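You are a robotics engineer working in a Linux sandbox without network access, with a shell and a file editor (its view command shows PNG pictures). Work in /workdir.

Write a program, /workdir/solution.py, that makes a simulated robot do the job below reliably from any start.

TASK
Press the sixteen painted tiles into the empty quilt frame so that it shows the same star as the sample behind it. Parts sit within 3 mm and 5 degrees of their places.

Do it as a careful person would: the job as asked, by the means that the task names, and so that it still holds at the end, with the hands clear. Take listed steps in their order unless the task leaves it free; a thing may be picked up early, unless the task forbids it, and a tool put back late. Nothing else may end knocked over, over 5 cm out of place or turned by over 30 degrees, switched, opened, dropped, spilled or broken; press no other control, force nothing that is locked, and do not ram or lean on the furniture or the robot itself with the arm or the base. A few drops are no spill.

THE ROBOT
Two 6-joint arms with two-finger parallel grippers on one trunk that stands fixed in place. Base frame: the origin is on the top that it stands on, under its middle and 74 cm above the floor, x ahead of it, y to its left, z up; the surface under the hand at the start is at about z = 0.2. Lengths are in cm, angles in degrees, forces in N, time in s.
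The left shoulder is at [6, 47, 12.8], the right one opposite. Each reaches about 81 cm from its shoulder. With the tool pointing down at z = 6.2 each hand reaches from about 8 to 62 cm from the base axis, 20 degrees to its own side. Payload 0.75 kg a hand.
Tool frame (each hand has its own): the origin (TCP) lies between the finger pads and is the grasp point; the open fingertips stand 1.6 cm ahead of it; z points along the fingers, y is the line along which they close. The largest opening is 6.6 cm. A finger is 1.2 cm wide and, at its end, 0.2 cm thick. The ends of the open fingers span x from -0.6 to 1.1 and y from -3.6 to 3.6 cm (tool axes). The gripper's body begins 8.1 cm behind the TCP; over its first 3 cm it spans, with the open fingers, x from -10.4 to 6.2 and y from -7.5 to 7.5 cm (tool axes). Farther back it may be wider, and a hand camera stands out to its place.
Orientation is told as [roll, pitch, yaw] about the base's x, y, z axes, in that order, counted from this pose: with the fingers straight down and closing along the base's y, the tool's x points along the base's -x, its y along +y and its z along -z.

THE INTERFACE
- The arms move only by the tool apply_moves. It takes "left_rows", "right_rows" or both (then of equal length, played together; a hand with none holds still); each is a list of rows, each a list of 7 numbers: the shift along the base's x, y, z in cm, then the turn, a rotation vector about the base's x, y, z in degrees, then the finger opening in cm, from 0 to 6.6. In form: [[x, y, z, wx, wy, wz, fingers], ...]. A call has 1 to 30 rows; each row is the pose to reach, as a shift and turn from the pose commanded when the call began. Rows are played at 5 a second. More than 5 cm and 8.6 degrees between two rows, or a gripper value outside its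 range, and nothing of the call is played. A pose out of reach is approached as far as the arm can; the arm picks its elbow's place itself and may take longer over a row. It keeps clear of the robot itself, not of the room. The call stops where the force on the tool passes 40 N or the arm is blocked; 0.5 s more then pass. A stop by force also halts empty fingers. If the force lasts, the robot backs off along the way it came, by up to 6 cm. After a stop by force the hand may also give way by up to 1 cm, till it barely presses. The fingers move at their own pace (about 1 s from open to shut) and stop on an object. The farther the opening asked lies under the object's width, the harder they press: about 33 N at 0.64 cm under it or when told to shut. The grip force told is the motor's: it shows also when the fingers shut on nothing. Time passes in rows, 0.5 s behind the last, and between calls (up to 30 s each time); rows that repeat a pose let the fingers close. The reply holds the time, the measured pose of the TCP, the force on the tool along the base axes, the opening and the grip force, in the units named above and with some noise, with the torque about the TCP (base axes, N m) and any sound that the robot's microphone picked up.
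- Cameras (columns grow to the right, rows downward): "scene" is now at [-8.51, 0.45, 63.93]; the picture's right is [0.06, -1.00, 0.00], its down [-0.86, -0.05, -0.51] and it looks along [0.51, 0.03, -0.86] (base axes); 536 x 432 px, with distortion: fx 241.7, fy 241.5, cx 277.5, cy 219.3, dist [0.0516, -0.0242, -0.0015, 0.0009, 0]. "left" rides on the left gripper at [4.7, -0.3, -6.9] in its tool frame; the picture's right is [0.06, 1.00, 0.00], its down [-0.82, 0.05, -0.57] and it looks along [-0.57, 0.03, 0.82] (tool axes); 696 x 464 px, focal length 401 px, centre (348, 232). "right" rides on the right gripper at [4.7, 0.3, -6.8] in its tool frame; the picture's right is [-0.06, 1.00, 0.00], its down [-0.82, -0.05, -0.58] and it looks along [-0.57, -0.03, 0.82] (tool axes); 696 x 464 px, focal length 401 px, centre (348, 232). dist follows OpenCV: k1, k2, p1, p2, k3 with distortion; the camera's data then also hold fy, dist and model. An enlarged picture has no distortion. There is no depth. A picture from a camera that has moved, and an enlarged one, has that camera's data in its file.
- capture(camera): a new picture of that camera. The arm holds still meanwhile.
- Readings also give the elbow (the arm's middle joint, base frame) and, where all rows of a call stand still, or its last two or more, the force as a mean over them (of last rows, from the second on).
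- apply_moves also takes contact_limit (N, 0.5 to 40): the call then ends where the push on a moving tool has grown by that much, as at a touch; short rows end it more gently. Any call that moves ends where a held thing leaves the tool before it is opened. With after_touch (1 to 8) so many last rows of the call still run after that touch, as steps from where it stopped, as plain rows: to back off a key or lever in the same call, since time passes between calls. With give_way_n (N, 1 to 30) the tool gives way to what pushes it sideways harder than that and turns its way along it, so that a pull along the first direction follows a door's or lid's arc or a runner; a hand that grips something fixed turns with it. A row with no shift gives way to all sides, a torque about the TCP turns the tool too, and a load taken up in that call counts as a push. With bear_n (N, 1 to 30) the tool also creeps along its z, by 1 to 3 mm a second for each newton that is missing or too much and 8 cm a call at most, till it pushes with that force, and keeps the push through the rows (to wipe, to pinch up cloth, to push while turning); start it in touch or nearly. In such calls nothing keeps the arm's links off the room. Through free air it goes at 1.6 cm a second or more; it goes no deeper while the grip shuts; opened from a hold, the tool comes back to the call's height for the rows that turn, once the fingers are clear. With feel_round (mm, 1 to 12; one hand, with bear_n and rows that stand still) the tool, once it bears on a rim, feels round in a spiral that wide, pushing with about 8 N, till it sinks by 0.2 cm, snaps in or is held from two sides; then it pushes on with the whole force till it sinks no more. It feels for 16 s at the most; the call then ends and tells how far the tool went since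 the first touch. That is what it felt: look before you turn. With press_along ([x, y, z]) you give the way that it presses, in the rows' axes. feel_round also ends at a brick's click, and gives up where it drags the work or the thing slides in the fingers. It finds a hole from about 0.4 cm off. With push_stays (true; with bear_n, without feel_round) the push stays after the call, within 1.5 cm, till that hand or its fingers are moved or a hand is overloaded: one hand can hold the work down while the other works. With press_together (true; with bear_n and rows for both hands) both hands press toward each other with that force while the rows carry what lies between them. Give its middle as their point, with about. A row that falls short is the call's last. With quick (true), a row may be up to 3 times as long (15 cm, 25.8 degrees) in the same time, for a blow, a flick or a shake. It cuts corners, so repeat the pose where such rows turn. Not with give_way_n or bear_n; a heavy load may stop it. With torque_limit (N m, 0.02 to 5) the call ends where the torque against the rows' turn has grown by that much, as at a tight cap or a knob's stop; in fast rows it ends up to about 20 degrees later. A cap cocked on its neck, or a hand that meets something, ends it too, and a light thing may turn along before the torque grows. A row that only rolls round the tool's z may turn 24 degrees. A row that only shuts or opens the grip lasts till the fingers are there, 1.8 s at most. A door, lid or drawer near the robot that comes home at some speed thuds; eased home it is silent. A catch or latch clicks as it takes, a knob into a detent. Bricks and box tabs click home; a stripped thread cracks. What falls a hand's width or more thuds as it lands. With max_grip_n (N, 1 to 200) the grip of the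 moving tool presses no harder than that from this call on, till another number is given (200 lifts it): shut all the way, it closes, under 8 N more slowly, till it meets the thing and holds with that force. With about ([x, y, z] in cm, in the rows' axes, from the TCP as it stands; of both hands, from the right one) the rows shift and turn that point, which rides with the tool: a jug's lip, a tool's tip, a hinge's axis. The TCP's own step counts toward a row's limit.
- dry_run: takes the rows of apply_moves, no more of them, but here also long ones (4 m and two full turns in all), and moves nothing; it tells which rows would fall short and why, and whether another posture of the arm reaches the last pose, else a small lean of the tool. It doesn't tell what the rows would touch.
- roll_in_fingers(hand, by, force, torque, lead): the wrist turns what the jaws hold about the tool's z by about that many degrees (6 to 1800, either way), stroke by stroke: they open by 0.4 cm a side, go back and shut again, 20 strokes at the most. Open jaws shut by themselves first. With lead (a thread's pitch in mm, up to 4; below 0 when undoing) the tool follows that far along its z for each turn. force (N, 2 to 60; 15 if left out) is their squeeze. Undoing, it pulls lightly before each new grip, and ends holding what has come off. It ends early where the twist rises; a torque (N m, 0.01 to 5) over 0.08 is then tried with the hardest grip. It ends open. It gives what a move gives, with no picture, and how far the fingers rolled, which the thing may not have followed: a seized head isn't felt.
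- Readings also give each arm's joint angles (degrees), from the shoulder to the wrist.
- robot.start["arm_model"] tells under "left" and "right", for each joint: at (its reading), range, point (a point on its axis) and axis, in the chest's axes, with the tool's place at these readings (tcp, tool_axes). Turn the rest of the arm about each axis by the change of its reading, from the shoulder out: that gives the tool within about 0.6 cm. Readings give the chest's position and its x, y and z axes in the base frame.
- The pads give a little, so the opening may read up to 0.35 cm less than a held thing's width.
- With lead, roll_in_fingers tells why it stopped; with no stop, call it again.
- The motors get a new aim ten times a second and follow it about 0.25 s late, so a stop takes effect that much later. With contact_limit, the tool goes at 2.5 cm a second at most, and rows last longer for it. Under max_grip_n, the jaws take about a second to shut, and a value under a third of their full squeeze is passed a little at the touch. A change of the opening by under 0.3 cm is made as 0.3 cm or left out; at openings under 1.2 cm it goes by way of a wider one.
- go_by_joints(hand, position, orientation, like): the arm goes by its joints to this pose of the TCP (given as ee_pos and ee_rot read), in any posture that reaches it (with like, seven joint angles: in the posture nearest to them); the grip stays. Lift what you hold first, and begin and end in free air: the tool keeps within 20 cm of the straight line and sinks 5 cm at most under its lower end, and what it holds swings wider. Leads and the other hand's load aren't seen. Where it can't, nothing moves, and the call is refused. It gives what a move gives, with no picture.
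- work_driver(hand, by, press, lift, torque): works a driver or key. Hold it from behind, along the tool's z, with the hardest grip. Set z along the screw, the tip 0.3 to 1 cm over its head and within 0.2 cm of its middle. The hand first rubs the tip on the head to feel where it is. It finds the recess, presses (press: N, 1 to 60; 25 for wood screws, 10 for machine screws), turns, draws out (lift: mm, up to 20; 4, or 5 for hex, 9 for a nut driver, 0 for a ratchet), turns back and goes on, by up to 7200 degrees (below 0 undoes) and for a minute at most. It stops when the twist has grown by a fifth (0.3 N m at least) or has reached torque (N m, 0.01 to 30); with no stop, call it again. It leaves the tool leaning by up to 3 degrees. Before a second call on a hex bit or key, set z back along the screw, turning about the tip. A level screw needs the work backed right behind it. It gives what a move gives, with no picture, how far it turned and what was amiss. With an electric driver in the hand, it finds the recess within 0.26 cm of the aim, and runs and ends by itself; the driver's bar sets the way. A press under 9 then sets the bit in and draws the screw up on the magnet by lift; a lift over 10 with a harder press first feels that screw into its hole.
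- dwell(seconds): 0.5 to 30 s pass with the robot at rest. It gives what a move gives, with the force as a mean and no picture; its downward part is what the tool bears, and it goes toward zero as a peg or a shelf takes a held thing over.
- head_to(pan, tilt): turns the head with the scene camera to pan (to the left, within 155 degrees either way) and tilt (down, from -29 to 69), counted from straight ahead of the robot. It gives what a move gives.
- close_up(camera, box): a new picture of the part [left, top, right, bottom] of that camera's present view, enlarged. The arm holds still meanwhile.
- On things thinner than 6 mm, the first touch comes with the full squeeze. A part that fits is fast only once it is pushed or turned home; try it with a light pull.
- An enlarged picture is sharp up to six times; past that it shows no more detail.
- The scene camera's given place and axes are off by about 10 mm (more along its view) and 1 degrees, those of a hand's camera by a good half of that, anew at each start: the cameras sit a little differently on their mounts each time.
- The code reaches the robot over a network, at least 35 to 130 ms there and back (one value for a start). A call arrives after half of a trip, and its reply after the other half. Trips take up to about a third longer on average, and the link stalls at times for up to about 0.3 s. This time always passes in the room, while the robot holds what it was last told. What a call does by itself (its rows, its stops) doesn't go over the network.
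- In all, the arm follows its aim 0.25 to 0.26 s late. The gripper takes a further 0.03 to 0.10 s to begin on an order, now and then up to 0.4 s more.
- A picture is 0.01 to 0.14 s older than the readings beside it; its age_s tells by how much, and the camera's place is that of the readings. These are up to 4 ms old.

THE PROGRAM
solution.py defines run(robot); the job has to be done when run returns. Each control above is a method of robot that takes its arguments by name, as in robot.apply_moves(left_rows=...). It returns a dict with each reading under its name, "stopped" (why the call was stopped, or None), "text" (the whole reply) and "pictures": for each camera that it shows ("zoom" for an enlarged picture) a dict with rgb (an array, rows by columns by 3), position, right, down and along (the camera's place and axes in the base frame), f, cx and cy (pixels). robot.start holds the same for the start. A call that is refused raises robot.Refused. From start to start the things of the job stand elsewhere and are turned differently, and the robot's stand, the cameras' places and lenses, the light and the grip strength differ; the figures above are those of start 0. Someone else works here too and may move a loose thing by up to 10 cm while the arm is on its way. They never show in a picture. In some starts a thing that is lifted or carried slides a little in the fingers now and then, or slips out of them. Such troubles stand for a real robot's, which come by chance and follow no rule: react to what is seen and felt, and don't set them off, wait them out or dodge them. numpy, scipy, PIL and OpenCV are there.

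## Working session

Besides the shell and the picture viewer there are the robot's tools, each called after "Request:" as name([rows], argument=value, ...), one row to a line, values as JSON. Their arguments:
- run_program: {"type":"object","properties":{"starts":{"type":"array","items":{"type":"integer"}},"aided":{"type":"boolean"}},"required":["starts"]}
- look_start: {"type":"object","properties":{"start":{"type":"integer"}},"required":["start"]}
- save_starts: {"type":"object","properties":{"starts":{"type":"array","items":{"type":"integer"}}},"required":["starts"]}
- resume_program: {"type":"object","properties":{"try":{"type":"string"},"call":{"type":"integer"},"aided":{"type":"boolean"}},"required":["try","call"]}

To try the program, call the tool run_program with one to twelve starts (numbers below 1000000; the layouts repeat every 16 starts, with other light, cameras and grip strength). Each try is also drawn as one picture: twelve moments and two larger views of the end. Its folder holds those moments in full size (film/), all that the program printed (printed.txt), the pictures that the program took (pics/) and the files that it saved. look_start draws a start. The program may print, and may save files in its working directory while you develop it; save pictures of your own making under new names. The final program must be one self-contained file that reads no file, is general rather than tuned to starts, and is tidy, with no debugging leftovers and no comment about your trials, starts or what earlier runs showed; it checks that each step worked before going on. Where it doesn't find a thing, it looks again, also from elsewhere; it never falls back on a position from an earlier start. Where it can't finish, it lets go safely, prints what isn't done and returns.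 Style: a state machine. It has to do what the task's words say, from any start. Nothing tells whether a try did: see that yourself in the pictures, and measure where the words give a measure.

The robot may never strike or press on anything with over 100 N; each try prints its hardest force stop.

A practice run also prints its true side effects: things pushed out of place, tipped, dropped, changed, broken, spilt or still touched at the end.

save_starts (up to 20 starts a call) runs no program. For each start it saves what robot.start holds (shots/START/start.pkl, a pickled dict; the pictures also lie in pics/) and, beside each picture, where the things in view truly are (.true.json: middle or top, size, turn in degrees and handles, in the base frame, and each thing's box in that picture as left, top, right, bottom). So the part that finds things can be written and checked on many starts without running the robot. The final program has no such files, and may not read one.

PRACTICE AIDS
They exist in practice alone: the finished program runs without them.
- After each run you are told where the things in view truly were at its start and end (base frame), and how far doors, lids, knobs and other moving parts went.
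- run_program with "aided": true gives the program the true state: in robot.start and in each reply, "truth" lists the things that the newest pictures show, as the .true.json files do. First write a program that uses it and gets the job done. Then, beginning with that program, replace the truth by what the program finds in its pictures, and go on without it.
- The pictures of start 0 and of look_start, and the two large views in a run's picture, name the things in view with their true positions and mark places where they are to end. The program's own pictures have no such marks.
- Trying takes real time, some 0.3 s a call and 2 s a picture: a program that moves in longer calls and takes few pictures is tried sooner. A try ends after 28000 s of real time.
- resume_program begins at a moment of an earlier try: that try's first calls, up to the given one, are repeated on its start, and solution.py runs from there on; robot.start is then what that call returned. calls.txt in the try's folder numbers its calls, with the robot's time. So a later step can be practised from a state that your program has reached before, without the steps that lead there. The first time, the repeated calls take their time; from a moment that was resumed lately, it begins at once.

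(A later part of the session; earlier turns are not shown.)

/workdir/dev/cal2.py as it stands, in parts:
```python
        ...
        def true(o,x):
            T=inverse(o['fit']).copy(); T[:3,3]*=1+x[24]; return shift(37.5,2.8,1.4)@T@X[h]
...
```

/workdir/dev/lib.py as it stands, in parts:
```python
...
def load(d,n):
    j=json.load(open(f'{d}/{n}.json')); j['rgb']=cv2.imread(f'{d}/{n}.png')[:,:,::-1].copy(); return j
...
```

```bash
cd /workdir && cat src/c_models.py src/d_tiles.py
```

```text
# ---------------------------------------------------------------- fingers, frame and tiles in a picture

TIP_Z, TIP_FAR, TIP_NEAR, TIP_THICK = 1.64, -0.175, 0.82, 0.2
FLARE_FAR, FLARE_NEAR, FLARE_OUT = 0.174, 0.251, 0.265


def finger_section(side, opening, back):
    """The four corners of a finger's cross-section at a distance back from its tip (tool axes)."""
    inner, outer = opening / 2, opening / 2 + TIP_THICK + FLARE_OUT * back
    return np.array([[x, side * y, TIP_Z - back] for y in (inner, outer)
                     for x in (TIP_FAR - FLARE_FAR * back, TIP_NEAR + FLARE_NEAR * back)])


def finger_bodies(tool, opening):
    """Both fingers as convex bodies, in the axes in which the tool's pose is given."""
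    return [apply(tool, np.r_[finger_section(side, opening, 0), finger_section(side, opening, 6.5),
                              finger_section(side, opening, 6.5) + (0.6, side * 0.6, 0)]) for side in (-1, 1)]


def finger_edges(opening):
    """The outline of both fingertips as the hand's camera sees it."""
    segments = []
    for side in (-1, 1):
        tip, low, high = (finger_section(side, opening, back) for back in (0, 0.25, 2.2))
        segments += [(tip[0] + (0.12, 0, 0), tip[1] - (0.12, 0, 0), (0, 0, 1)),
                     (low[0], high[0], (-1, 0, 0)), (low[3], high[3], (1, 0, 0))]
    return Edges.of(segments, 0.07)


def fit_fingers(view, guess, opening):
    """The tool's pose in its own camera's axes, from the dark outline of the open fingers."""
    edges = finger_edges(opening)
    lightness = np.log(view.rgb.max(2) + 10)
    dark = np.median(lightness[view.mask(finger_bodies(guess, opening)) > 0])
    clear = np.clip((lightness - dark - 0.45) / 0.3, 0, 1).astype(np.float32)
    across, deep = np.arange(-1.3, 1.31, 0.1), np.arange(-2.4, 2.41, 0.15)
    shifts = np.array(list(itertools.product(across, across, deep)))
    _, normals, _ = edges[::3].in_picture(view, guess)
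    pixels = view.project(apply(guess, edges.points[::3]) + shifts[:, None])
    scores = (view.sample(pixels + 4 * normals, clear) - view.sample(pixels - 4 * normals, clear)).mean(1)
    pose = rigid(place=shifts[scores.argmax()]) @ guess
    for reach in (7, 5, 3, 2):
        pixels, normals, _ = edges.in_picture(view, pose)
        offsets, found = find_steps(view, pixels, normals, np.full(len(edges), reach), sign=1)
        targets = pixels + normals * offsets[:, None]
        pose, misses, covariance = solve_pose(view, pose, edges.points[found], targets[found], normals[found],
                                              reach / 2, guess, spread_of(0.3 * DEG, 0.7))
    good = int((np.abs(misses) < 1).sum())
    return Fit(pose, good / len(edges), good, covariance)


def square_edges(centre, side, outward_sign, spacing):
    """The edges of a level square, short of its corners."""
    segments = []
    for normal in SIDES:
        middle, along = centre + normal * side / 2, np.cross(UP, normal) * (side / 2 - 0.3)
        segments.append((middle - along, middle + along, normal * outward_sign))
    return Edges.of(segments, spacing)


def join_edges(parts):
    return Edges(*(np.concatenate([getattr(part, name) for part in parts])
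                   for name in ("points", "along", "outward")))


RIM_EDGES = square_edges(np.zeros(3), FRAME_SIDE, 1, 0.3)
POCKET_EDGES = {cell: square_edges(cell_centre(cell), POCKET, -1, 0.3) for cell in CELLS}


def fit_frame(view, guess, spread, reach, empty, bodies=(), tiles=()):
    """The frame's pose in the camera's axes, from those edges of its cream top that face away.

    reach is how far off (cm) the guess may be. bodies (camera's axes) and tiles (poses in the
    frame's axes) hide parts of it; of the pockets only the empty ones count."""
    model = join_edges([RIM_EDGES] + [POCKET_EDGES[cell] for cell in empty])
    pose, result = guess, Fit(guess, 0.0)
    for stage in [r for r in (2.2, 1.2, 0.6, 0.3) if r < reach * 1.5] + [0.15, 0.08]:
        hidden = view.mask(list(bodies) + [apply(pose @ tile, tile_corners()[:4]) for tile in tiles], 4)
        eye = inverse(pose)[:3, 3]
        edges = model[(((eye - model.points) * model.outward).sum(1) < 0) & (apply(pose, model.points)[:, 2] > 3)]
        pixels, _, _ = edges.in_picture(view, pose)
        edges = edges[view.contains(pixels, 6) & (view.sample(pixels, hidden) == 0)]
        if len(edges) < 12:
            return Fit(guess, 0.0)
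        pixels, normals, scale = edges.in_picture(view, pose)
        reaches = np.clip(stage * scale, 2, 70)
        offsets, found = find_steps(view, pixels, normals, reaches, hidden)
        targets = pixels + normals * offsets[:, None]
        noise = np.maximum(reaches[found] / 3, 0.6) if stage > 0.1 else np.full(found.sum(), 0.6)
        pose, misses, covariance = solve_pose(view, pose, edges.points[found], targets[found], normals[found],
                                              noise, guess, spread)
        good = int((np.abs(misses) < 1).sum())
        result = Fit(pose, good / len(edges), good, covariance)
    return result


COLOURS = ("red", "green", "blue")
PAINT = 4.58


def log_colours(rgb):
    """log(R/G), log(B/G) and log brightness, which keep paints apart under any light."""
    logs = np.log(np.maximum(rgb, 0) + 4)
    return np.stack([logs[..., 0] - logs[..., 1], logs[..., 2] - logs[..., 1], logs.max(-1)], -1)


def is_colour(rgb, name):
    red, blue, light = np.moveaxis(log_colours(rgb), -1, 0)
    lit = light > np.log(38)
    if name == "red":
        return lit & (red > 0.7) & (blue > -0.33)
    if name == "green":
        return lit & (red < -0.23) & (blue < -0.12) & (blue > -0.6)
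    if name == "blue":
        return lit & (blue - red > 0.38) & (red < -0.03) & (blue > 0.15)
    if name == "yellow":
        return lit & (blue < -0.68) & (red > 0.05) & (red < 0.44)
    if name == "wood":
        return lit & (blue < -0.33) & (blue > -0.8) & (red > 0.1) & (red < 0.42)
    return (light > np.log(85)) & (red > -0.12) & (red < 0.2) & (blue > -0.3) & (blue < 0.06)


def partner(colour):
    return "yellow" if colour == "blue" else "cream"


TILE_EDGES = join_edges([square_edges(np.zeros(3), PAINT, 1, 0.16),
                         Edges.of([((-1.9, 1.9, 0), (1.9, -1.9, 0), (-1, -1, 0))], 0.2)])
ON_COLOUR = TILE_EDGES.points[:, :2].sum(1) > -0.01
HALF_POINTS = np.array([[x, y, 0] for x in np.linspace(-1.2, 1.9, 9) for y in np.linspace(-1.2, 1.9, 9)
                        if x + y > 0.6])


def paint_share(view, pose, colour, hidden=None):
    """How much of what can be seen of a tile's two halves has the right paint, and their colours."""
    shares, paints = [], []
    for name, points in ((colour, HALF_POINTS), (partner(colour), -HALF_POINTS)):
        pixels = view.project(apply(pose, points))
        pixels = pixels[view.contains(pixels)]
        if hidden is not None and len(pixels):
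            pixels = pixels[view.sample(pixels, hidden) == 0]
        seen = view.sample(pixels) if len(pixels) > 3 else np.zeros((1, 3))
        right = is_colour(seen, name)
        shares.append(right.mean())
        paints.append(np.percentile(seen[right], 60, axis=0) if right.any() else None)
    return min(shares), paints


def find_paint_ends(view, pixels, normals, reach, paints, hidden):
    """Where each given paint ends outward near the given pixels."""
    steps, colours, line = profiles(view, pixels, normals, reach.max() + 2)
    strength = 2 * np.linalg.norm(gaussian_filter1d(colours, 1.5, axis=1, order=1), axis=2)
    apart = (log_colours(colours) - log_colours(paints)[:, None]) / (0.2, 0.17, 0.35)
    alike = np.exp(-0.5 * (apart ** 2).sum(2))
    inside = np.minimum(np.roll(alike, 5, axis=1), np.roll(alike, 8, axis=1))
    outside = np.minimum(np.roll(alike, -3, axis=1), np.roll(alike, -6, axis=1))
    allowed = (np.abs(steps) <= reach[:, None]) & view.contains(line, 3) & (inside > 0.12)
    if hidden is not None:
        allowed &= view.sample(line, hidden) == 0
    offsets, heights = peaks(steps, strength, allowed * (inside + 0.3) * (1.1 - outside))
    return offsets, heights > 6


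def fit_tile(view, guess, spread, reach, colour, hidden=None):
    """A tile's pose in the camera's axes, from the outline and the diagonal of its painted face."""
    pose, result = guess, Fit(guess, 0.0)
    for stage in [r for r in (1.2, 0.7, 0.35) if r < reach * 1.5] + [0.15, 0.07]:
        _, paints = paint_share(view, pose, colour, hidden)
        pixels, normals, scale = TILE_EDGES.in_picture(view, pose)
        shown = view.contains(pixels, 6)
        if hidden is not None:
            shown &= view.sample(pixels - 3 * normals, hidden) == 0
        if paints[0] is None or paints[1] is None or shown.sum() < 30:
            return Fit(guess, 0.0)
        pixels, normals, reaches = pixels[shown], normals[shown], np.clip(stage * scale[shown], 1.8, 60)
        offsets, found = find_paint_ends(view, pixels, normals, reaches,
                                         np.where(ON_COLOUR[shown, None], *paints), hidden)
        targets = pixels + normals * offsets[:, None]
        noise = np.maximum(reaches[found] / 2.5, 0.7) if stage > 0.1 else np.full(found.sum(), 0.7)
        pose, misses, covariance = solve_pose(view, pose, TILE_EDGES.points[shown][found], targets[found],
                                              normals[found], noise, guess, spread)
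        good = int((np.abs(misses) < 1).sum())
        result = Fit(pose, good / max(shown.sum(), 70), good, covariance)
    result.support *= min(1.0, paint_share(view, pose, colour, hidden)[0] / 0.8)
    return result


def coloured_triangles(view, least_area=60):
    """The red, green and blue triangles of a picture as (colour, three corner pixels)."""
    smooth = cv2.GaussianBlur(view.rgb, (0, 0), 0.9)
    triangles = []
    for colour in COLOURS:
        mask = cv2.morphologyEx(is_colour(smooth, colour).astype(np.uint8), cv2.MORPH_OPEN, np.ones((2, 2), np.uint8))
        for outline in cv2.findContours(mask, cv2.RETR_EXTERNAL, cv2.CHAIN_APPROX_NONE)[0]:
            area = cv2.contourArea(outline)
            if area < least_area or not view.contains(outline[:, 0], 1).all():
                continue
            enclosed, corners = cv2.minEnclosingTriangle(cv2.convexHull(outline).astype(np.float32))
            if area > 0.74 * enclosed:
                triangles.append((colour, corners[:, 0].astype(float)))
    return triangles


def on_level(view, camera, pixels, height):
    """Where the rays through pixels meet a level plane."""
    rays = view.rays(pixels) @ camera[:3, :3].T
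    return camera[:3, 3] + rays * ((height - camera[2, 3]) / np.minimum(rays[..., 2:], -1e-3))


def tile_on_level(view, camera, corners, height):
    """The pose of a level tile whose coloured half has these corner pixels, and that half's size."""
    points = on_level(view, camera, corners, height)
    opposite = np.linalg.norm(np.roll(points, 1, 0) - np.roll(points, 2, 0), axis=1)
    tip, one, other = np.roll(points, -opposite.argmax(), 0)
    middle, diagonal = (one + other) / 2, unit(one - other)
    toward = np.cross(UP, diagonal) * np.sign(np.cross(UP, diagonal) @ (tip - middle))
    size = np.sqrt(abs(np.cross(one - tip, other - tip)[2]))
    return rigid(rot_z(np.arctan2(toward[1], toward[0]) - 45 * DEG), middle), size


@dataclass(eq=False)
class Tile:
    """A tile and its pose in the base frame."""
    colour: str
    pose: np.ndarray
    support: float = 1.0

    @property
    def place(self):
        return self.pose[:3, 3]


def find_tiles(view, camera):
    """The face-up tiles in a picture, each fitted as lying on the table."""
    tiles = []
    for colour, corners in coloured_triangles(view):
        pose, size = tile_on_level(view, camera, corners, THICK)
        if 0.55 < size / TILE < 1.45:
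            spread = np.array([1 * DEG, 1 * DEG, 8 * DEG, 0.5, 0.5, 0.1])
            fit = fit_tile(view, inverse(camera) @ pose, spread, 0.7, colour)
            if fit.support > 0.3:
                tiles.append(Tile(colour, camera @ fit.pose, fit.support))
    return tiles


def search_frame(view, camera):
    """A first guess at the frame's pose in the base frame, by matching its grid to a plan view."""
    step = 0.3
    xs, ys = np.arange(5, 70, step), np.arange(-40, 40, step)
    plan = np.stack([*np.meshgrid(xs, ys, indexing="ij"), np.full((len(xs), len(ys)), FRAME_TOP)], -1)
    plan = view.sample(view.project(apply(inverse(camera), plan)), view.rgb[..., 1].copy())
    axis = np.arange(-52, 53) * step
    grid = np.stack(np.meshgrid(axis, axis, indexing="ij"), -1)
    best = (0.0, None)
    for turn in np.arange(-44, 45, 2) * DEG:
        local = grid @ rot_z(turn)[:2, :2]
        on_wall = (np.abs((local + PITCH / 2) % PITCH - PITCH / 2) < (PITCH - POCKET) / 2).any(-1)
        pattern = on_wall & (np.abs(local) < FRAME_SIDE / 2).all(-1)
        _, score, _, (j, i) = cv2.minMaxLoc(cv2.matchTemplate(plan, pattern.astype(np.float32), cv2.TM_CCOEFF_NORMED))
        if score > best[0]:
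            best = (score, rigid(rot_z(turn), (xs[i + 52], ys[j + 52], FRAME_TOP)))
    return best[1] if best[0] > 0.35 else None


def sample_lattice(centres, seed, legs):
    """The picture-to-lattice homography grown from one tile, and the lattice places of its members."""
    to_lattice = np.linalg.inv(np.r_[np.c_[legs * PITCH / TILE, seed], [[0, 0, 1]]])
    for radius in (1.3, 2.3, 3.3, 3.3):
        places = cv2.perspectiveTransform(centres[None], to_lattice)[0]
        members = (np.abs(places - places.round()).max(1) < 0.28) & (np.abs(places).max(1) < radius)
        if members.sum() < 6:
            return None, np.zeros((0, 2))
        to_lattice = cv2.findHomography(centres[members], places[members].round())[0]
        if to_lattice is None:
            return None, np.zeros((0, 2))
    return to_lattice, places[members].round()


def read_sample(view, camera, frame):
    """The sample's pattern as {cell: (colour, turn)} and its board's pose, or None if unreadable."""
    halves = []
    for _, corners in coloured_triangles(view):
        local = apply(inverse(frame), on_level(view, camera, corners.mean(0), THICK))
        if local[0] > FRAME_SIDE / 2:
            opposite = np.linalg.norm(np.roll(corners, 1, 0) - np.roll(corners, 2, 0), axis=1)
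            tip, one, other = np.roll(corners, -opposite.argmax(), 0)
            across, down = sorted((one - tip, other - tip), key=lambda leg: abs(unit(leg)[1]))
            halves.append(((one + other) / 2, np.c_[across * np.sign(across[0]), down * np.sign(down[1])] * 1.04))
    centres = np.array([centre for centre, _ in halves])
    lattices = [sample_lattice(centres, *half) for half in halves]
    lattices = [(h, places) for h, places in lattices if len(places) >= 12 and (np.ptp(places, axis=0) == 3).all()]
    if not lattices:
        return None
    to_lattice, places = max(lattices, key=lambda lattice: len(lattice[1]))

    def pixels_of(points):
        lattice = places.min(0) + 1.5 - points[:, 1::-1] / PITCH
        return cv2.perspectiveTransform(lattice[None], np.linalg.inv(to_lattice))[0]

    pattern = {}
    for cell in CELLS:
        readings = []
        for turn in np.arange(4) * 90 * DEG:
            half = HALF_POINTS @ rot_z(turn).T
            one, other = (view.sample(pixels_of(cell_centre(cell) + sign * half)) for sign in (1, -1))
            readings += [(min(is_colour(one, colour).mean(), is_colour(other, partner(colour)).mean()), colour, turn)
                         for colour in COLOURS]
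        runner_up, best = sorted(readings)[-2:]
        if best[0] < 0.65 or best[0] - runner_up[0] < 0.15:
            return None
        pattern[cell] = best[1:]
    points = np.array([cell_centre(cell) for cell in CELLS])
    _, turn, place = cv2.solvePnP(points, view.rays(pixels_of(points))[:, :2].copy(), np.eye(3), None,
                                  flags=cv2.SOLVEPNP_IPPE)
    return pattern, camera @ from_vector(np.r_[turn.ravel(), place.ravel()])
```

```bash
cd /workdir && cat src/e_arm.py dev/exp_ins.py dev/lib.py dev/pics.py
```

```text
# ---------------------------------------------------------------- the arms

OPEN = 6.6
TOOL_ON_WRIST = np.array([[0.0, 0, 1], [0, 1, 0], [-1, 0, 0]])
WAIST, SHOULDER, ELBOW, TWIST, BEND, ROLL = range(6)


class Linkage:
    """An arm's nominal kinematics: waist, shoulder, elbow and a wrist of twist, bend and roll."""

    def __init__(self, model, chest):
        points = np.array(model["point"], float)
        self.shoulder = points[1] + chest
        self.upper = np.linalg.norm(points[3] - points[1])
        self.fore = np.linalg.norm(points[5] - points[3])
        self.hand = np.linalg.norm(model["tcp"] - points[5])

    def forward(self, q):
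        upper = rot_z(q[WAIST]) @ rot_y(q[SHOULDER])
        fore = upper @ rot_y(q[ELBOW])
        tool = fore @ rot_x(q[TWIST]) @ rot_y(q[BEND]) @ rot_x(q[ROLL]) @ TOOL_ON_WRIST
        return rigid(tool, self.shoulder + upper[:, 0] * self.upper + fore[:, 0] * self.fore + tool[:, 2] * self.hand)

    def solve(self, pose):
        """The joint angles for a pose; out of reach, those of the stretched arm."""
        wrist = pose[:3, 3] - pose[:3, 2] * self.hand - self.shoulder
        waist = np.arctan2(wrist[1], wrist[0])
        cosine = (wrist @ wrist - self.upper ** 2 - self.fore ** 2) / (2 * self.upper * self.fore)
        elbow = np.arccos(np.clip(cosine, -1, 1))
        shoulder = -np.arctan2(wrist[2], np.hypot(*wrist[:2])) \
            - np.arctan2(self.fore * np.sin(elbow), self.upper + self.fore * np.cos(elbow))
        rest = (rot_z(waist) @ rot_y(shoulder + elbow)).T @ pose[:3, :3] @ TOOL_ON_WRIST.T
        return np.array([waist, shoulder, elbow, np.arctan2(rest[1, 0], -rest[2, 0]),
                         np.arccos(np.clip(rest[0, 0], -1, 1)), np.arctan2(rest[0, 1], rest[0, 2])])


class Calibration:
    """Where the hand truly is for given motor angles: joint, base and tool offsets in a Kalman filter."""

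    PRIOR = np.r_[np.array([1.5, 1.5, 1.5, 3, 3, 3]) * DEG, np.array([0.3, 0.3, 1.5]) * DEG, 2, 2, 0.5,
                  spread_of(0.6 * DEG, 0.2)]
    DRIFT = np.r_[np.full(6, 0.015 * DEG), np.zeros(12)]
    FLOOR = spread_of(0.07 * DEG, 0.02)

    def __init__(self, linkage):
        self.linkage = linkage
        self.covariance = np.diag(self.PRIOR ** 2)
        self.set(np.zeros(18))

    def set(self, state):
        self.state, self.base, self.tool = state, from_vector(state[6:12]), from_vector(state[12:])

    def pose(self, q):
        return self.base @ self.linkage.forward(q + self.state[:6]) @ self.tool

    def joints(self, pose):
        return self.linkage.solve(inverse(self.base) @ pose @ inverse(self.tool)) - self.state[:6]

    def learn(self, q, thing, seen, covariance):
        """Take in that a thing of known pose was seen at a pose in the tool's axes."""
        def miss(state):
            self.set(state)
            return to_vector(inverse(thing) @ self.pose(q) @ seen)

        start, state = self.state, self.state
        prior = self.covariance + np.diag(self.DRIFT ** 2)
        for _ in range(3):
            base = miss(state)
            jacobian = np.array([(miss(state + step) - base) / 1e-4 for step in np.eye(18) * 1e-4]).T
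            gain = prior @ jacobian.T @ np.linalg.inv(jacobian @ prior @ jacobian.T + covariance + np.diag(self.FLOOR ** 2))
            state = start - gain @ (base + jacobian @ (start - state))
        self.covariance = (np.eye(18) - gain @ jacobian) @ prior
        self.set(state)


class Arm:
    """One arm with its hand and camera.

    Each joint trails its command by up to a friction band. The arm keeps track of where in that
    band each command stands (its play) and leads the joints by it, so that they arrive."""

    def __init__(self, robot, name):
        self.robot, self.name = robot, name
        self.side = 1 if name == "left" else -1
        self.linkage = Linkage(robot.start["arm_model"][name], np.array(robot.start["chest position"], float))
        self.model = Calibration(self.linkage)
        self.band = np.array([0.3, 0.55, 0.45, 0.25, 0.2, 0.35]) * DEG
        self.play = np.zeros(6)
        self.opening = OPEN
        self.tool_in_camera = None
        self.take_readings(robot.start)

    def take_readings(self, reply):
        turn = Rotation.from_euler("xyz", reply[self.name + "_ee_rot"], degrees=True).as_matrix()
        self.reading = rigid(turn @ TOOL_DOWN, reply[self.name + "_ee_pos"])
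        self.q = self.linkage.solve(self.reading)
        self.width = reply[self.name + "_grip_width"]
        self.force = np.array(reply.get(self.name + "_mean force", reply[self.name + "_contact_force"]), float)
        self.reply = reply

    @property
    def pose(self):
        return self.model.pose(self.q)

    def send(self, commands, opening=None, **options):
        """Play joint commands as rows. Returns False if the robot stopped on the way."""
        self.opening = self.opening if opening is None else opening
        origin = self.linkage.forward(self.q + self.play)
        poses = [self.linkage.forward(command) for command in commands]
        while poses:
            rows = []
            for pose in poses[:30]:
                turn = Rotation.from_matrix(pose[:3, :3] @ origin[:3, :3].T).as_rotvec(degrees=True)
                if rows and np.linalg.norm(turn) > 170:
                    break
                rows.append([float(v) for v in (*(pose[:3, 3] - origin[:3, 3]), *turn, self.opening)])
            reply = self.robot.apply_moves(**{self.name + "_rows": rows}, **options)
            self.take_readings(reply)
            if reply["stopped"]:
                self.play = np.zeros(6)
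                return False
            origin, poses = poses[len(rows) - 1], poses[len(rows):]
        return True

    def follow(self, path, opening=None, **options):
        """Take the joints through a list of angles, each joint led by its friction band."""
        commands, play, before = [], self.play, self.q
        for q in path:
            moving = np.abs(q - before) > 1e-5
            play = play + np.clip(np.where(moving, np.sign(q - before) * self.band, play) - play, -DEG, DEG)
            commands.append(q + play)
            before = q
        start = self.q
        arrived = self.send(commands + commands[-1:], opening, **options)
        if arrived:
            short = np.abs(path[-1] - start) < 1.5 * DEG
            self.play = np.clip(np.where(short, commands[-1] - self.q, play), -self.band, self.band)
        return arrived

    def glide(self, goal, pace=0.8, opening=None, **options):
        """A short move to joint angles, easing in at about pace cm a row."""
        step = to_vector(inverse(self.linkage.forward(self.q)) @ self.linkage.forward(goal))
        count = 1 + int(max(np.linalg.norm(step[3:]) / pace, np.linalg.norm(step[:3]) / (3 * DEG)))
        shares = 1 - (1 - np.arange(1, count + 1) / count) ** 1.5
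        return self.follow([self.q + (goal - self.q) * share for share in shares], opening, **options)

    def nudge(self, change):
        """Turn some joints a little while the commands of the others rest in the middle of their bands."""
        command = self.q + change + np.sign(change) * self.band
        if self.send([command] * 2):
            self.play = np.clip(command - self.q, -self.band, self.band)

    def set_fingers(self, opening, rows=1):
        return self.send([self.q + self.play] * rows, opening)

    def measure_friction(self):
        """Find each joint's band from the motion that is lost on turning back."""
        swing = np.array([1.2 * self.side, -1.5, 1.5, 1.2, 1.2, 1.5]) * DEG
        middle, lags = self.q + self.play, []
        for sign in (1, -1, 1):
            command = self.q + self.play
            goal = middle + sign * swing
            if not self.send([command + (goal - command) * share for share in (0.4, 0.7, 0.9, 1, 1)]):
                return
            self.play = goal - self.q
            lags.append(self.play * np.sign(swing))
        self.band = np.clip(((lags[0] + lags[2]) / 2 - lags[1]) / 2, 0.08 * DEG, 1.1 * DEG)
        self.play = np.sign(swing) * self.band

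    def look(self):
        """A picture of the hand's camera, and that camera's pose as far as the arm knows it."""
        view = View(self.robot.capture(camera=self.name)["pictures"][self.name])
        if self.tool_in_camera is None:
            return view, view.pose
        return view, self.pose @ inverse(self.tool_in_camera)

    def fingers(self):
        return finger_bodies(self.tool_in_camera, self.width)


import pickle
np.set_printoptions(precision=2,suppress=True,linewidth=200)
U=spread_of(DEG,1)
GD=0.85
def grasp(side,lean):
    R=rot_z(side*90*DEG)@rot_y(lean)@TOOL_DOWN
    return rigid(R,np.array([0,0,-GD])-R@[0.32,0,TIP_Z])
def line(arm,goal,pace=2.5,opening=None):
    q0=arm.q;q1=arm.model.joints(goal); p0=arm.pose
    n=int(max(np.linalg.norm(goal[:3,3]-p0[:3,3])/pace,abs(q1-q0).max()/DEG/5))+2
    path=[]
    for i in range(1,n+1):
        s=1-(1-i/n)**1.2; P=arm.model.pose(q0+(q1-q0)*s); P[:3,3]=p0[:3,3]+(goal[:3,3]-p0[:3,3])*s
        path.append(arm.model.joints(P))
    arm.follow(path,opening)
def run(robot):
    A={h:Arm(robot,h) for h in('left','right')}
    for a in A.values(): line(a,rigid(TOOL_DOWN,(25,47*a.side,25)))
    robot.head_to(pan=0,tilt=55)
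    v=View(robot.capture(camera='scene')['pictures']['scene'])
    def close(xs,ys,zs):
        px=v.project(apply(inverse(v.pose),np.array(list(itertools.product(xs,ys,zs)),float)))
        lo=np.maximum(px.min(0),0); hi=np.minimum(px.max(0),np.array(v.rgb.shape[1::-1]))
        return View(robot.close_up(camera='scene',box=[int(a) for a in (*lo,*hi)])['pictures']['zoom'])
    V=close((8,62),(-28,28),(0,))
    g=search_frame(V,V.pose); f=fit_frame(V,inverse(V.pose)@g,spread_of(1.5*DEG,1.5),1.0,CELLS)
    seen=V.pose@f.pose; F=rigid(rot_z(heading(seen)),(*seen[:2,3],FRAME_TOP)); cam=F@inverse(f.pose)
    tiles=[t for t in find_tiles(close((3,62),(-58,-8),(0,)),cam) if t.support>.65]
    a=A['right']; placed=[]
    def see_frame(reach,bodies=(),vc=None,spread=spread_of(4*DEG,2)):
        v,c=vc or a.look()
        f=fit_frame(v,inverse(c)@F,spread,reach,CELLS,a.fingers()+list(bodies),placed)
        print('  frame',round(f.support,2),f.count,to_vector(inverse(F)@c@f.pose)/U,'sd',np.sqrt(np.diag(f.covariance))/U)
        a.model.learn(a.q,F,inverse(a.tool_in_camera)@f.pose,f.covariance); return f
    line(a,F@rigid(TOOL_DOWN,(-7,-7,13)))
    a.measure_friction(); print('band',a.band/DEG)
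    v,c=a.look(); ff=fit_fingers(v,inverse(v.pose)@a.reading,a.width); a.tool_in_camera=ff.pose; print(ff.support)
    see_frame(2.2,vc=(v,a.pose@inverse(ff.pose)))
    line(a,F@rigid(rot_z(80*DEG)@rot_y(-10*DEG)@TOOL_DOWN,(0,-10,10))); see_frame(1.2)
    line(a,F@rigid(rot_z(170*DEG)@TOOL_DOWN,(0,-8,12))); see_frame(1.2)
    for tile,cell,offs in zip(sorted(tiles,key=lambda t:-t.place[1]),[(2,2),(3,2)],[[0],[.3,.2,.12,.08,.05,0]]):
        side=int(round(-heading(tile.pose)/DEG/90)); G=grasp(side,0)
        line(a,tile.pose@G@shift(z=-5),opening=5.8)
        v,c=a.look(); f=fit_tile(v,inverse(c)@tile.pose,spread_of(3*DEG,1),1.0,tile.colour,v.mask(a.fingers(),3))
        T=c@f.pose; print('tile',f.support,to_vector(inverse(tile.pose)@T)/U,T[:3,3],'sd',np.sqrt(np.diag(f.covariance))/U)
        T=rigid(rot_z(heading(T)),T[:3,3]); goal=T@G
        for k in range(3):
            a.glide(a.model.joints(goal)); e=to_vector(inverse(goal)@a.pose); print('  arrive',e/U,a.force)
            if abs(e[3:]).max()<.1: break
        v,c=a.look(); f=fit_tile(v,inverse(c)@T,spread_of(3*DEG,1),.35,tile.colour,v.mask(a.fingers(),3)); print('  low',f.support,to_vector(inverse(T)@c@f.pose)/U)
        a.set_fingers(0.); print('  closed',a.width,a.reply['right_grasp_force'],a.force)
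        a.glide(a.model.joints(shift(z=5)@a.pose))
        P=F@rigid(place=cell_centre(cell))@rigid(rot_z(-side*90*DEG)); H=inverse(G)
        def measure():
            v,c=a.look(); f=fit_tile(v,a.tool_in_camera@H,spread_of(5*DEG,.5),.5,tile.colour,v.mask(a.fingers(),0))
            h=inverse(a.tool_in_camera)@f.pose
            print('  held',round(f.support,2),to_vector(G@h)/U,'sd',np.sqrt(np.diag(f.covariance))/U)
            ff=see_frame(.6,[apply(f.pose,tile_corners())],(v,c),spread_of(1*DEG,.3))
            return h,a.pose@inverse(a.tool_in_camera)@ff.pose@inverse(F)@P
        line(a,P@shift(z=THICK+3.5)@G)
        H,Pk=measure()
        for off in offs:
            a.glide(a.model.joints(Pk@shift(z=THICK+.5)@inverse(H)))
            H,Pk=measure()
            def state(q): 
                B=inverse(Pk)@a.model.pose(q)@H@shift(z=-THICK); return to_vector(B)
            def crossing(q):
                d=np.zeros(6); d[SHOULDER]=.01; s0=state(q); s1=state(q+d); return s0+(s1-s0)*(0-s0[5])/(s1[5]-s0[5])
            print('  above',state(a.q)/U)
            for k in range(8):
                e=crossing(a.q)-[0,0,0,0,off,0]; print('    miss',e/U,state(a.q)[5].round(2))
                if abs(e[3:5]).max()<.025 and abs(e[2])<.3*DEG: break
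                J=np.array([(crossing(a.q+np.eye(6)[j]*1e-3)-crossing(a.q))[2:5]/1e-3 for j in(TWIST,BEND,ROLL)]).T
                d=np.linalg.solve(J,-e[2:5]); d[abs(d)<np.array([.04,.04,.2])*DEG]=0
                a.nudge(np.r_[0,0,0,d])
            d=np.zeros(6); d[SHOULDER]=.01; rate=(state(a.q+d)[5]-state(a.q)[5])/.01
            d[SHOULDER]=(-.45-state(a.q)[5])/rate
            a.glide(a.q+d,pace=.25); s=state(a.q); print('  off',off,'down',s/U,a.force,a.reply['stopped'])
            if s[5]<-.2: break
            a.glide(a.model.joints(shift(z=1.5)@a.pose))
        measure()
        for n in (6,12,20,28):
            a.send([a.q+a.play]*5,bear_n=n); print('  bear',n,state(a.q)/U,a.force,[l for l in a.reply['text'].split('\n') if not l.startswith(('left','right_','chest','head','time','right joints'))])
        measure()
        a.set_fingers(5.4); print('  opened',state(a.q)/U,a.force)
        a.glide(a.model.joints(shift(z=4.5)@a.pose))
        v,c=a.look(); placed.append(inverse(F)@P@shift(z=THICK-DEPTH)); ff=see_frame(.6,vc=(v,c))
        f=fit_tile(v,ff.pose@placed[-1],spread_of(5*DEG,.5),.5,tile.colour,v.mask(a.fingers(),3))
        print('  placed',f.support,to_vector(inverse(ff.pose@placed[-1])@f.pose)/U)
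    line(a,rigid(TOOL_DOWN,(25,-47,25)))
import glob,json,pickle,sys,os,time
_src=''.join(open(f).read() for f in sorted(glob.glob('/workdir/src/[a-y]_*.py')))
open('/tmp/_core.py','w').write(_src)
exec(compile(_src,'/tmp/_core.py','exec'))
np.set_printoptions(precision=2,suppress=True,linewidth=200)
def load(d,n):
    j=json.load(open(f'{d}/{n}.json')); j['rgb']=cv2.imread(f'{d}/{n}.png')[:,:,::-1].copy(); return j
def readpose(r,h): return rigid(Rotation.from_euler('xyz',r[h+'_ee_rot'],degrees=True).as_matrix()@TOOL_DOWN,r[h+'_ee_pos'])
def shot(s): return pickle.load(open(f'/workdir/shots/{s}/start.pkl','rb'))
def montage(ims,cols,name='/workdir/dev/a.png',scale=1):
    h=max(i.shape[0] for i in ims); w=max(i.shape[1] for i in ims)
    ims=[cv2.copyMakeBorder(np.clip(i,0,255).astype(np.uint8),0,h-i.shape[0],0,w-i.shape[1],0) for i in ims]
    while len(ims)%cols: ims.append(ims[0]*0)
    m=np.vstack([np.hstack(ims[i:i+cols]) for i in range(0,len(ims),cols)])
    cv2.imwrite(name,cv2.resize(m[:,:,::-1],None,fx=scale,fy=scale,interpolation=cv2.INTER_AREA))
def dots(im,px,col=(255,0,255),r=1):
    for p in px:
        if abs(p).max()<5000: cv2.circle(im,tuple(int(round(v)) for v in p),r,col,-1)
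exec(open('/workdir/dev/lib.py').read())
d=sys.argv[1]; names=sorted(n for n in os.listdir(d+'/pics') if n.endswith('png'))
if len(sys.argv)<3: print(names); sys.exit()
sel=[names[int(a)] if a.startswith('-') else [n for n in names if n.startswith(a)][0] for a in sys.argv[3:]]
ims=[]
for n in sel:
    im=cv2.imread(d+'/pics/'+n)[:,:,::-1].copy(); cv2.putText(im,n,(5,im.shape[0]-8),0,.6,(255,255,0),2); ims.append(im)
montage(ims,min(3,len(ims)),scale=float(sys.argv[2]))
```

View /workdir/start0/pics/000_scene.png

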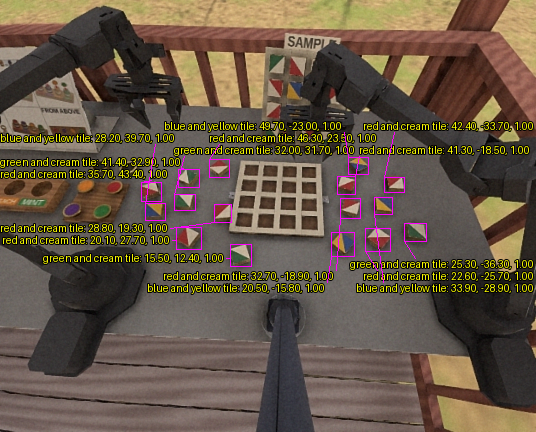

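```bash
cd /workdir && cat runs/007_start0/printed.txt | head -120; ls runs/007_start0; cat dev/surv.py; python3 -c "
import json
j=json.load(open('shots/0/pics/000_scene.true.json'))
print(json.dumps(j)[:2500])"
```

```text
band [0.36 0.59 0.42 0.11 0.08 0.37]
0.8695652173913043
  frame 1.0 393 [-3.56 -1.83  1.55  0.11 -0.86 -0.35] sd [0.09 0.06 0.04 0.01 0.01 0.01]
  frame 1.0 441 [ 0.58  0.14 -0.09 -0.01  0.18  0.13] sd [0.04 0.05 0.04 0.01 0.01 0.01]
  frame 1.0 259 [-0.11 -0.08  0.   -0.01 -0.03  0.01] sd [0.11 0.09 0.06 0.01 0.01 0.02]
tile 0.7795275590551181 [-0.26  1.96 -0.12 -0.03  0.16 -0.34] [ 21.22 -16.1    1.55] sd [0.97 1.53 0.32 0.01 0.02 0.05]
  arrive [ 0.26  0.36  0.24 -0.02 -0.11  0.06] [2.1 0.4 4.1]
  arrive [-0.14 -0.03 -0.17  0.08 -0.    0.05] [ 1.2  1.4 -4.8]
  low 0.8818897637795275 [-0.59  0.32 -0.17 -0.01  0.05  0.05]
  closed 4.47 33.2 [ 1.04 -0.01 -1.09]
  held 0.86 [ 0.12  0.31 -0.05  0.03  0.13  0.03] sd [0.45 0.64 0.27 0.01 0.02 0.03]
  frame 0.99 192 [-0.04 -0.05  0.02  0.01 -0.04 -0.  ] sd [0.08 0.05 0.05 0.01 0.01 0.01]
  held 0.81 [-0.14 -0.12 -0.28  0.02  0.15  0.02] sd [0.33 0.6  0.24 0.01 0.01 0.02]
  frame 1.0 136 [-0.   -0.03 -0.03  0.02 -0.01  0.03] sd [0.16 0.09 0.05 0.01 0.01 0.02]
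  above [-0.37 -0.45 -0.33 -0.08 -0.02  0.45]
    miss [-0.61 -0.86 -0.33  0.   -0.07  0.  ] 0.45
    miss [-0.42 -1.09 -0.13  0.02  0.02 -0.  ] 0.49
  off 0 down [-0.32 -1.04  0.24 -0.01  0.08 -0.28] [1.7 1.7 5.6] None
  held 0.89 [-0.25 -0.08 -0.32  0.02  0.15  0.02] sd [0.32 0.57 0.23 0.01 0.01 0.02]
  frame 1.0 113 [-0.04  0.   -0.02 -0.02 -0.02 -0.01] sd [0.19 0.1  0.05 0.01 0.01 0.02]
  bear 6 [-0.41 -0.94  0.19  0.05  0.08 -0.85] [2.71 4.42 7.49] []
  bear 12 [-0.32 -0.74  0.08  0.    0.12 -0.88] [ 3.32  5.53 13.52] []
  bear 20 [-0.12 -0.33  0.16 -0.02  0.11 -0.91] [ 0.53  1.72 18.8 ] []
  bear 28 [ 0.08  0.07  0.13 -0.03  0.13 -0.94] [-1.59 -1.88 27.83] []
  held 0.86 [-0.56  0.09 -0.36  0.02  0.14  0.1 ] sd [0.31 0.57 0.23 0.01 0.01 0.02]
  frame 1.0 105 [ 0.05 -0.02  0.   -0.01 -0.    0.02] sd [0.19 0.09 0.05 0.01 0.01 0.02]
  opened [ 0.46  0.97  0.32 -0.49  0.19 -0.88] [-6.56 -9.79 25.66]
  frame 0.92 140 [ 0.03 -0.02 -0.04  0.01  0.01 -0.02] sd [0.15 0.11 0.05 0.01 0.01 0.02]
  placed 0.9133858267716536 [-0.57  0.34  0.   -0.03  0.14 -0.29]
tile 0.937007874015748 [-0.53 -0.35  0.23 -0.23 -0.09 -0.45] [ 42.15 -18.66   1.46] sd [1.25 0.71 0.31 0.01 0.01 0.04]
  arrive [-0.24 -0.25  0.08  0.11 -0.16 -0.13] [2.5 1.9 4.2]
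  arrive [ 0.27  0.16  0.16  0.05 -0.06  0.1 ] [-9.5 -6.4 -0.7]
  arrive [-0.14  0.03 -0.33  0.03  0.05  0.13] [ 9.   7.6 -1.8]
  low 0.9921259842519685 [-0.28  0.2  -0.17  0.01  0.03  0.08]
  closed 4.47 32.8 [ 5.89  5.63 -0.42]
  held 0.95 [-0.09  0.61 -0.59 -0.09  0.02  0.18] sd [0.62 0.33 0.22 0.01 0.01 0.02]
  frame 1.0 268 [ 0.03  0.03 -0.03  0.02 -0.01 -0.02] sd [0.07 0.03 0.04 0.01 0.01 0.01]
  held 0.98 [-0.09  0.46 -0.58 -0.07  0.02  0.21] sd [0.56 0.31 0.2  0.01 0.01 0.02]
  frame 1.0 112 [-0.06  0.02 -0.04  0.01  0.    0.02] sd [0.17 0.09 0.04 0.01 0.01 0.01]
  above [-0.25  0.04 -0.18 -0.2   0.19  0.54]
    miss [ 0.29 -0.21 -0.18 -0.15 -0.01  0.  ] 0.54
    miss [ 0.47 -0.88 -0.06  0.12  0.07  0.  ] 0.51
    miss [ 0.19 -0.69 -0.07  0.03 -0.04  0.  ] 0.53
    miss [ 0.16 -0.48 -0.08 -0.06 -0.02  0.  ] 0.51
    miss [ 0.27 -0.59 -0.07 -0.03  0.01  0.  ] 0.51
    miss [ 0.27 -0.59 -0.07 -0.04  0.01  0.  ] 0.51
    miss [ 0.38 -0.59 -0.07 -0.03  0.04  0.  ] 0.52
    miss [ 0.29 -0.6  -0.07 -0.04  0.03  0.  ] 0.53
  off 0.3 down [ 0.28 -1.23 -0.27  0.15  0.25 -0.13] [ -5.4 -11.6   3.3] None
  held 0.97 [ 0.08  0.45 -0.61 -0.08  0.02  0.2 ] sd [0.55 0.32 0.2  0.01 0.01 0.02]
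  frame 0.99 146 [-0.06  0.05 -0.01  0.   -0.01 -0.03] sd [0.12 0.07 0.04 0.01 0.01 0.01]
  above [-0.38  0.15 -0.2  -0.42 -0.11  0.82]
    miss [ 0.45 -0.23 -0.2  -0.34 -0.16  0.  ] 0.82
    miss [ 0.65 -0.91 -0.08 -0.04 -0.06  0.  ] 0.81
    miss [ 0.84 -1.   -0.08  0.    0.01  0.  ] 0.8
  off 0.2 down [ 1.06 -1.3  -0.17  0.11  0.28 -0.06] [-1.6 -5.8  1. ] None
  held 0.97 [ 0.11  0.54 -0.64 -0.08  0.02  0.2 ] sd [0.56 0.32 0.2  0.01 0.01 0.02]
  frame 1.0 113 [ 0.03  0.02  0.01  0.01  0.02 -0.  ] sd [0.17 0.1  0.04 0.01 0.01 0.01]
  above [-0.28  0.22 -0.07  0.01 -0.14  0.59]
    miss [ 0.32 -0.05 -0.06  0.06 -0.15  0.  ] 0.59
    miss [ 0.62  0.05  0.04  0.01 -0.05  0.  ] 0.6
    miss [ 0.63  0.05  0.04  0.02 -0.04  0.  ] 0.61
    miss [ 0.84  0.24  0.04 -0.02  0.04  0.  ] 0.63
    miss [ 0.95  0.24  0.04 -0.02  0.06  0.  ] 0.64
    miss [ 0.86  0.23  0.04 -0.03  0.03  0.  ] 0.65
    miss [0.79 0.02 0.04 0.07 0.01 0.  ] 0.66
    miss [0.8  0.01 0.05 0.06 0.   0.  ] 0.68
  off 0.12 down [ 0.91  0.36  0.11 -0.04  0.19 -0.02] [-2.3 -5.7  2.8] None
  held 0.98 [ 0.01  0.52 -0.59 -0.07  0.02  0.2 ] sd [0.56 0.31 0.2  0.01 0.01 0.02]
  frame 1.0 92 [-0.05  0.04  0.04 -0.01  0.02 -0.01] sd [0.21 0.12 0.05 0.01 0.01 0.02]
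  above [-0.05  0.05  0.24  0.09  0.08  0.5 ]
    miss [ 0.45 -0.18  0.24  0.13  0.1   0.  ] 0.5
    miss [ 0.25  0.    0.04  0.07  0.02 -0.  ] 0.5
    miss [-0.02  0.18  0.03 -0.   -0.08  0.  ] 0.53
    miss [ 0.06  0.39  0.13 -0.08 -0.05  0.  ] 0.52
    miss [0.12 0.27 0.12 0.01 0.08 0.  ] 0.37
    miss [0.18 0.29 0.11 0.03 0.12 0.  ] 0.33
    miss [0.18 0.29 0.11 0.03 0.12 0.  ] 0.33
    miss [-0.02  0.38  0.11 -0.01  0.05  0.  ] 0.34
  off 0.08 down [-0.65  0.33 -0.01  0.02 -0.02  0.07] [0.7 1.2 3.3] None
  held 0.97 [ 0.09  0.51 -0.59 -0.08  0.02  0.2 ] sd [0.56 0.32 0.2  0.01 0.01 0.02]
  frame 1.0 143 [-0.03  0.06 -0.05  0.   -0.   -0.  ] sd [0.12 0.07 0.04 0.01 0.01 0.01]
  above [-0.35  0.32 -0.38 -0.18  0.02  0.83]
    miss [ 0.49 -0.06 -0.38 -0.1   0.12  0.  ] 0.83
    miss [-0.2  -0.27 -0.19 -0.03 -0.13  0.  ] 0.85
    miss [ 0.1  -0.46 -0.18  0.03 -0.03  0.  ] 0.84
    miss [ 0.32 -0.27 -0.08 -0.05  0.06  0.  ] 0.87
    miss [ 0.45 -0.38 -0.07 -0.03  0.09  0.  ] 0.9
    miss [-0.01 -0.61 -0.27  0.1  -0.11  0.  ] 0.93
    miss [ 0.23 -0.52 -0.17  0.04 -0.    0.  ] 0.97
    miss [ 0.14 -0.43 -0.17 -0.03 -0.07  0.  ] 0.98
  off 0.05 down [ 0.46 -0.24 -0.1  -0.12  0.06 -0.3 ] [-4.  -8.9  0.5] None
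  held 0.97 [ 0.    0.5  -0.57 -0.07  0.02  0.21] sd [0.57 0.32 0.21 0.01 0.01 0.02]
  frame 0.97 95 [-0.04 -0.03 -0.03  0.02  0.01  0.01] sd [0.22 0.12 0.05 0.01 0.01 0.02]
  bear 6 [ 0.37 -0.14 -0.03 -0.16 -0.03 -0.75] [-0.97 -2.15  6.87] []
  bear 12 [ 0.17 -0.04 -0.04 -0.17 -0.03 -0.75] [ 0.7   1.99 14.14] []
  bear 20 [-0.13  0.06 -0.06 -0.16 -0.04 -0.76] [-1.48 -2.22 19.76] []
  bear 28 [-0.24  0.16 -0.06 -0.17 -0.03 -0.76] [-2.37 -3.24 28.66] []
  held 0.96 [-0.01  0.41 -0.55 -0.07  0.02  0.21] sd [0.57 0.32 0.21 0.01 0.01 0.02]
  frame 1.0 87 [-0.09  0.01  0.01  0.    0.01  0.02] sd [0.21 0.11 0.05 0.01 0.01 0.02]
  opened [-1.53  0.42 -0.09 -0.18 -0.52 -0.71] [-1.55 -0.53 29.06]
  frame 0.93 133 [-0.04 -0.01  0.04 -0.02  0.01 -0.02] sd [0.14 0.1  0.04 0.01 0.01 0.01]
  placed 1.0 [-0.4   0.21  0.05 -0.15 -0.03 -0.3 ]
calls.txt
film
film.png
pics
printed.txt
solution.py
exec(open('/workdir/dev/lib.py').read())
ims=[]
for s in (10,11,1,15):
    d=f'runs/006_start{s}/pics'; names=sorted(n[:-4] for n in os.listdir(d) if n.endswith('zoom.png'))
    V=[View(load(d,n)) for n in names]
    t=time.time()
    g=search_frame(V[0],V[0].pose)
    f=fit_frame(V[0],inverse(V[0].pose)@g,spread_of(1.5*DEG,1.5),1.0,CELLS)
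    seen=V[0].pose@f.pose; F=rigid(rot_z(heading(seen)),(*seen[:2,3],FRAME_TOP)); cam=F@inverse(f.pose)
    print(s,'frame',round(f.support,2),to_vector(seen)/spread_of(DEG,1),round(time.time()-t,2),[v.rgb.shape[:2]+(round(v.focal),) for v in V])
    T=json.load(open(f'shots/{s}/pics/000_scene.true.json'))['things']; C=np.array([x['centre'] for x in T]); E=[]
    for v in V[:3]:
        im=v.rgb.copy()
        for tl in find_tiles(v,cam):
            k=np.linalg.norm(C[:,:2]-tl.place[:2],axis=1).argmin()
            if np.linalg.norm(C[k,:2]-tl.place[:2])<3: E.append([*(tl.place-C[k]),wrap(heading(tl.pose)-T[k]['yaw']*DEG)/DEG,tl.support,k])
            else: print('  extra',tl.colour,tl.place,tl.support)
            dots(im,v.project(apply(inverse(cam)@tl.pose,TILE_EDGES.points[::3])),r=0)
        ims.append(im)
    E=np.array(E); print('  found',len(set(E[:,5])),'mean',E.mean(0),'std',E.std(0),'min sup',E[:,4].min())
    r=read_sample(V[3],cam,F); ims.append(V[3].rgb)
    print('  ',r and [' '.join(r[0][i,j][0][0]+str(int(round(r[0][i,j][1]/DEG/90))) for j in range(4)) for i in range(4)], r and (r[1][:3,3],r[1][:3,2]),round(time.time()-t,2))
montage(ims[:8],4,scale=.85)
for s in range(16):
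    p=shot(s)['pictures']['scene']; K=np.array([[p['f'],0,p['cx']-.5],[0,p['fy'],p['cy']-.5],[0,0,1]])
    p['rgb']=cv2.undistort(p['rgb'],K,p['dist']); v=View(p); g=search_frame(v,v.pose)
    print(s,g[:2,3],round(heading(g)/DEG),end='; ')
{"time_s": 0.0, "things": [{"name": "green and cream tile", "centre": [15.5, 12.4, 1.0], "size": [4.6, 4.6, 1.9], "yaw": -68.0, "tilt": 0, "foot_top_z": [0.0, 1.9], "box": [230, 244, 251, 266]}, {"name": "green and cream tile", "centre": [25.3, -36.3, 1.0], "size": [4.6, 4.6, 1.9], "yaw": -96.0, "tilt": 0, "foot_top_z": [0.0, 1.9], "box": [404, 223, 426, 241]}, {"name": "green and cream tile", "centre": [41.4, 32.9, 1.0], "size": [4.6, 4.6, 1.9], "yaw": 66.0, "tilt": 0, "foot_top_z": [0.0, 1.9], "box": [178, 169, 199, 187]}, {"name": "green and cream tile", "centre": [32.0, 31.7, 1.0], "size": [4.6, 4.6, 1.9], "yaw": -90.0, "tilt": 0, "foot_top_z": [0.0, 1.9], "box": [174, 194, 195, 210]}, {"name": "red and cream tile", "centre": [22.6, -25.7, 1.0], "size": [4.6, 4.6, 1.9], "yaw": -41.0, "tilt": 0, "foot_top_z": [0.0, 1.9], "box": [365, 228, 390, 251]}, {"name": "red and cream tile", "centre": [41.3, -18.5, 1.0], "size": [4.6, 4.6, 1.9], "yaw": -17.0, "tilt": 0, "foot_top_z": [0.0, 1.9], "box": [337, 176, 355, 194]}, {"name": "red and cream tile", "centre": [20.1, 27.7, 1.0], "size": [4.6, 4.6, 1.9], "yaw": -114.0, "tilt": 0, "foot_top_z": [0.0, 1.9], "box": [176, 227, 201, 249]}, {"name": "red and cream tile", "centre": [28.8, 19.3, 1.0], "size": [4.6, 4.6, 1.9], "yaw": -170.0, "tilt": 0, "foot_top_z": [0.0, 1.9], "box": [214, 204, 231, 222]}, {"name": "red and cream tile", "centre": [35.7, 43.4, 1.0], "size": [4.6, 4.6, 1.9], "yaw": -62.0, "tilt": 0, "foot_top_z": [0.0, 1.9], "box": [141, 182, 161, 201]}, {"name": "red and cream tile",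 "centre": [46.3, 23.5, 1.0], "size": [4.6, 4.6, 1.9], "yaw": 143.0, "tilt": 0, "foot_top_z": [0.0, 1.9], "box": [209, 159, 229, 177]}, {"name": "red and cream tile", "centre": [42.4, -33.7, 1.0], "size": [4.6, 4.6, 1.9], "yaw": 178.0, "tilt": 0, "foot_top_z": [0.0, 1.9], "box": [384, 177, 404, 192]}, {"name": "red and cream tile", "centre": [32.7, -18.9, 1.0], "size": [4.6, 4.6, 1.9], "yaw": 164.0, "tilt": 0, "foot_top_z": [0.0, 1.9], "box": [340, 198, 360, 218]}, {"name": "blue and yellow tile", "centre": [33.9, -28.9, 1.0], "size": [4.6, 4.6, 1.9], "yaw": 84.0, "tilt": 0, "foot_top_z": [0.0, 1.9], "box": [374, 197, 392, 214]}, {"name": "blue and yellow tile", "centre": [28.2, 39.7, 1.0], "size": [4.6, 4.6, 1.9], "yaw": -81.0, "tilt": 0, "foot_top_z": [0.0, 1.9], "box": [145, 203, 165, 220]}, {"name": "blue and yellow tile", "centre": [49.7, -23.0, 1.0], "size": [4.6, 4.6, 1.9], "yaw": -56.0, "tilt": 0, "foot_top_z": [0.0
```

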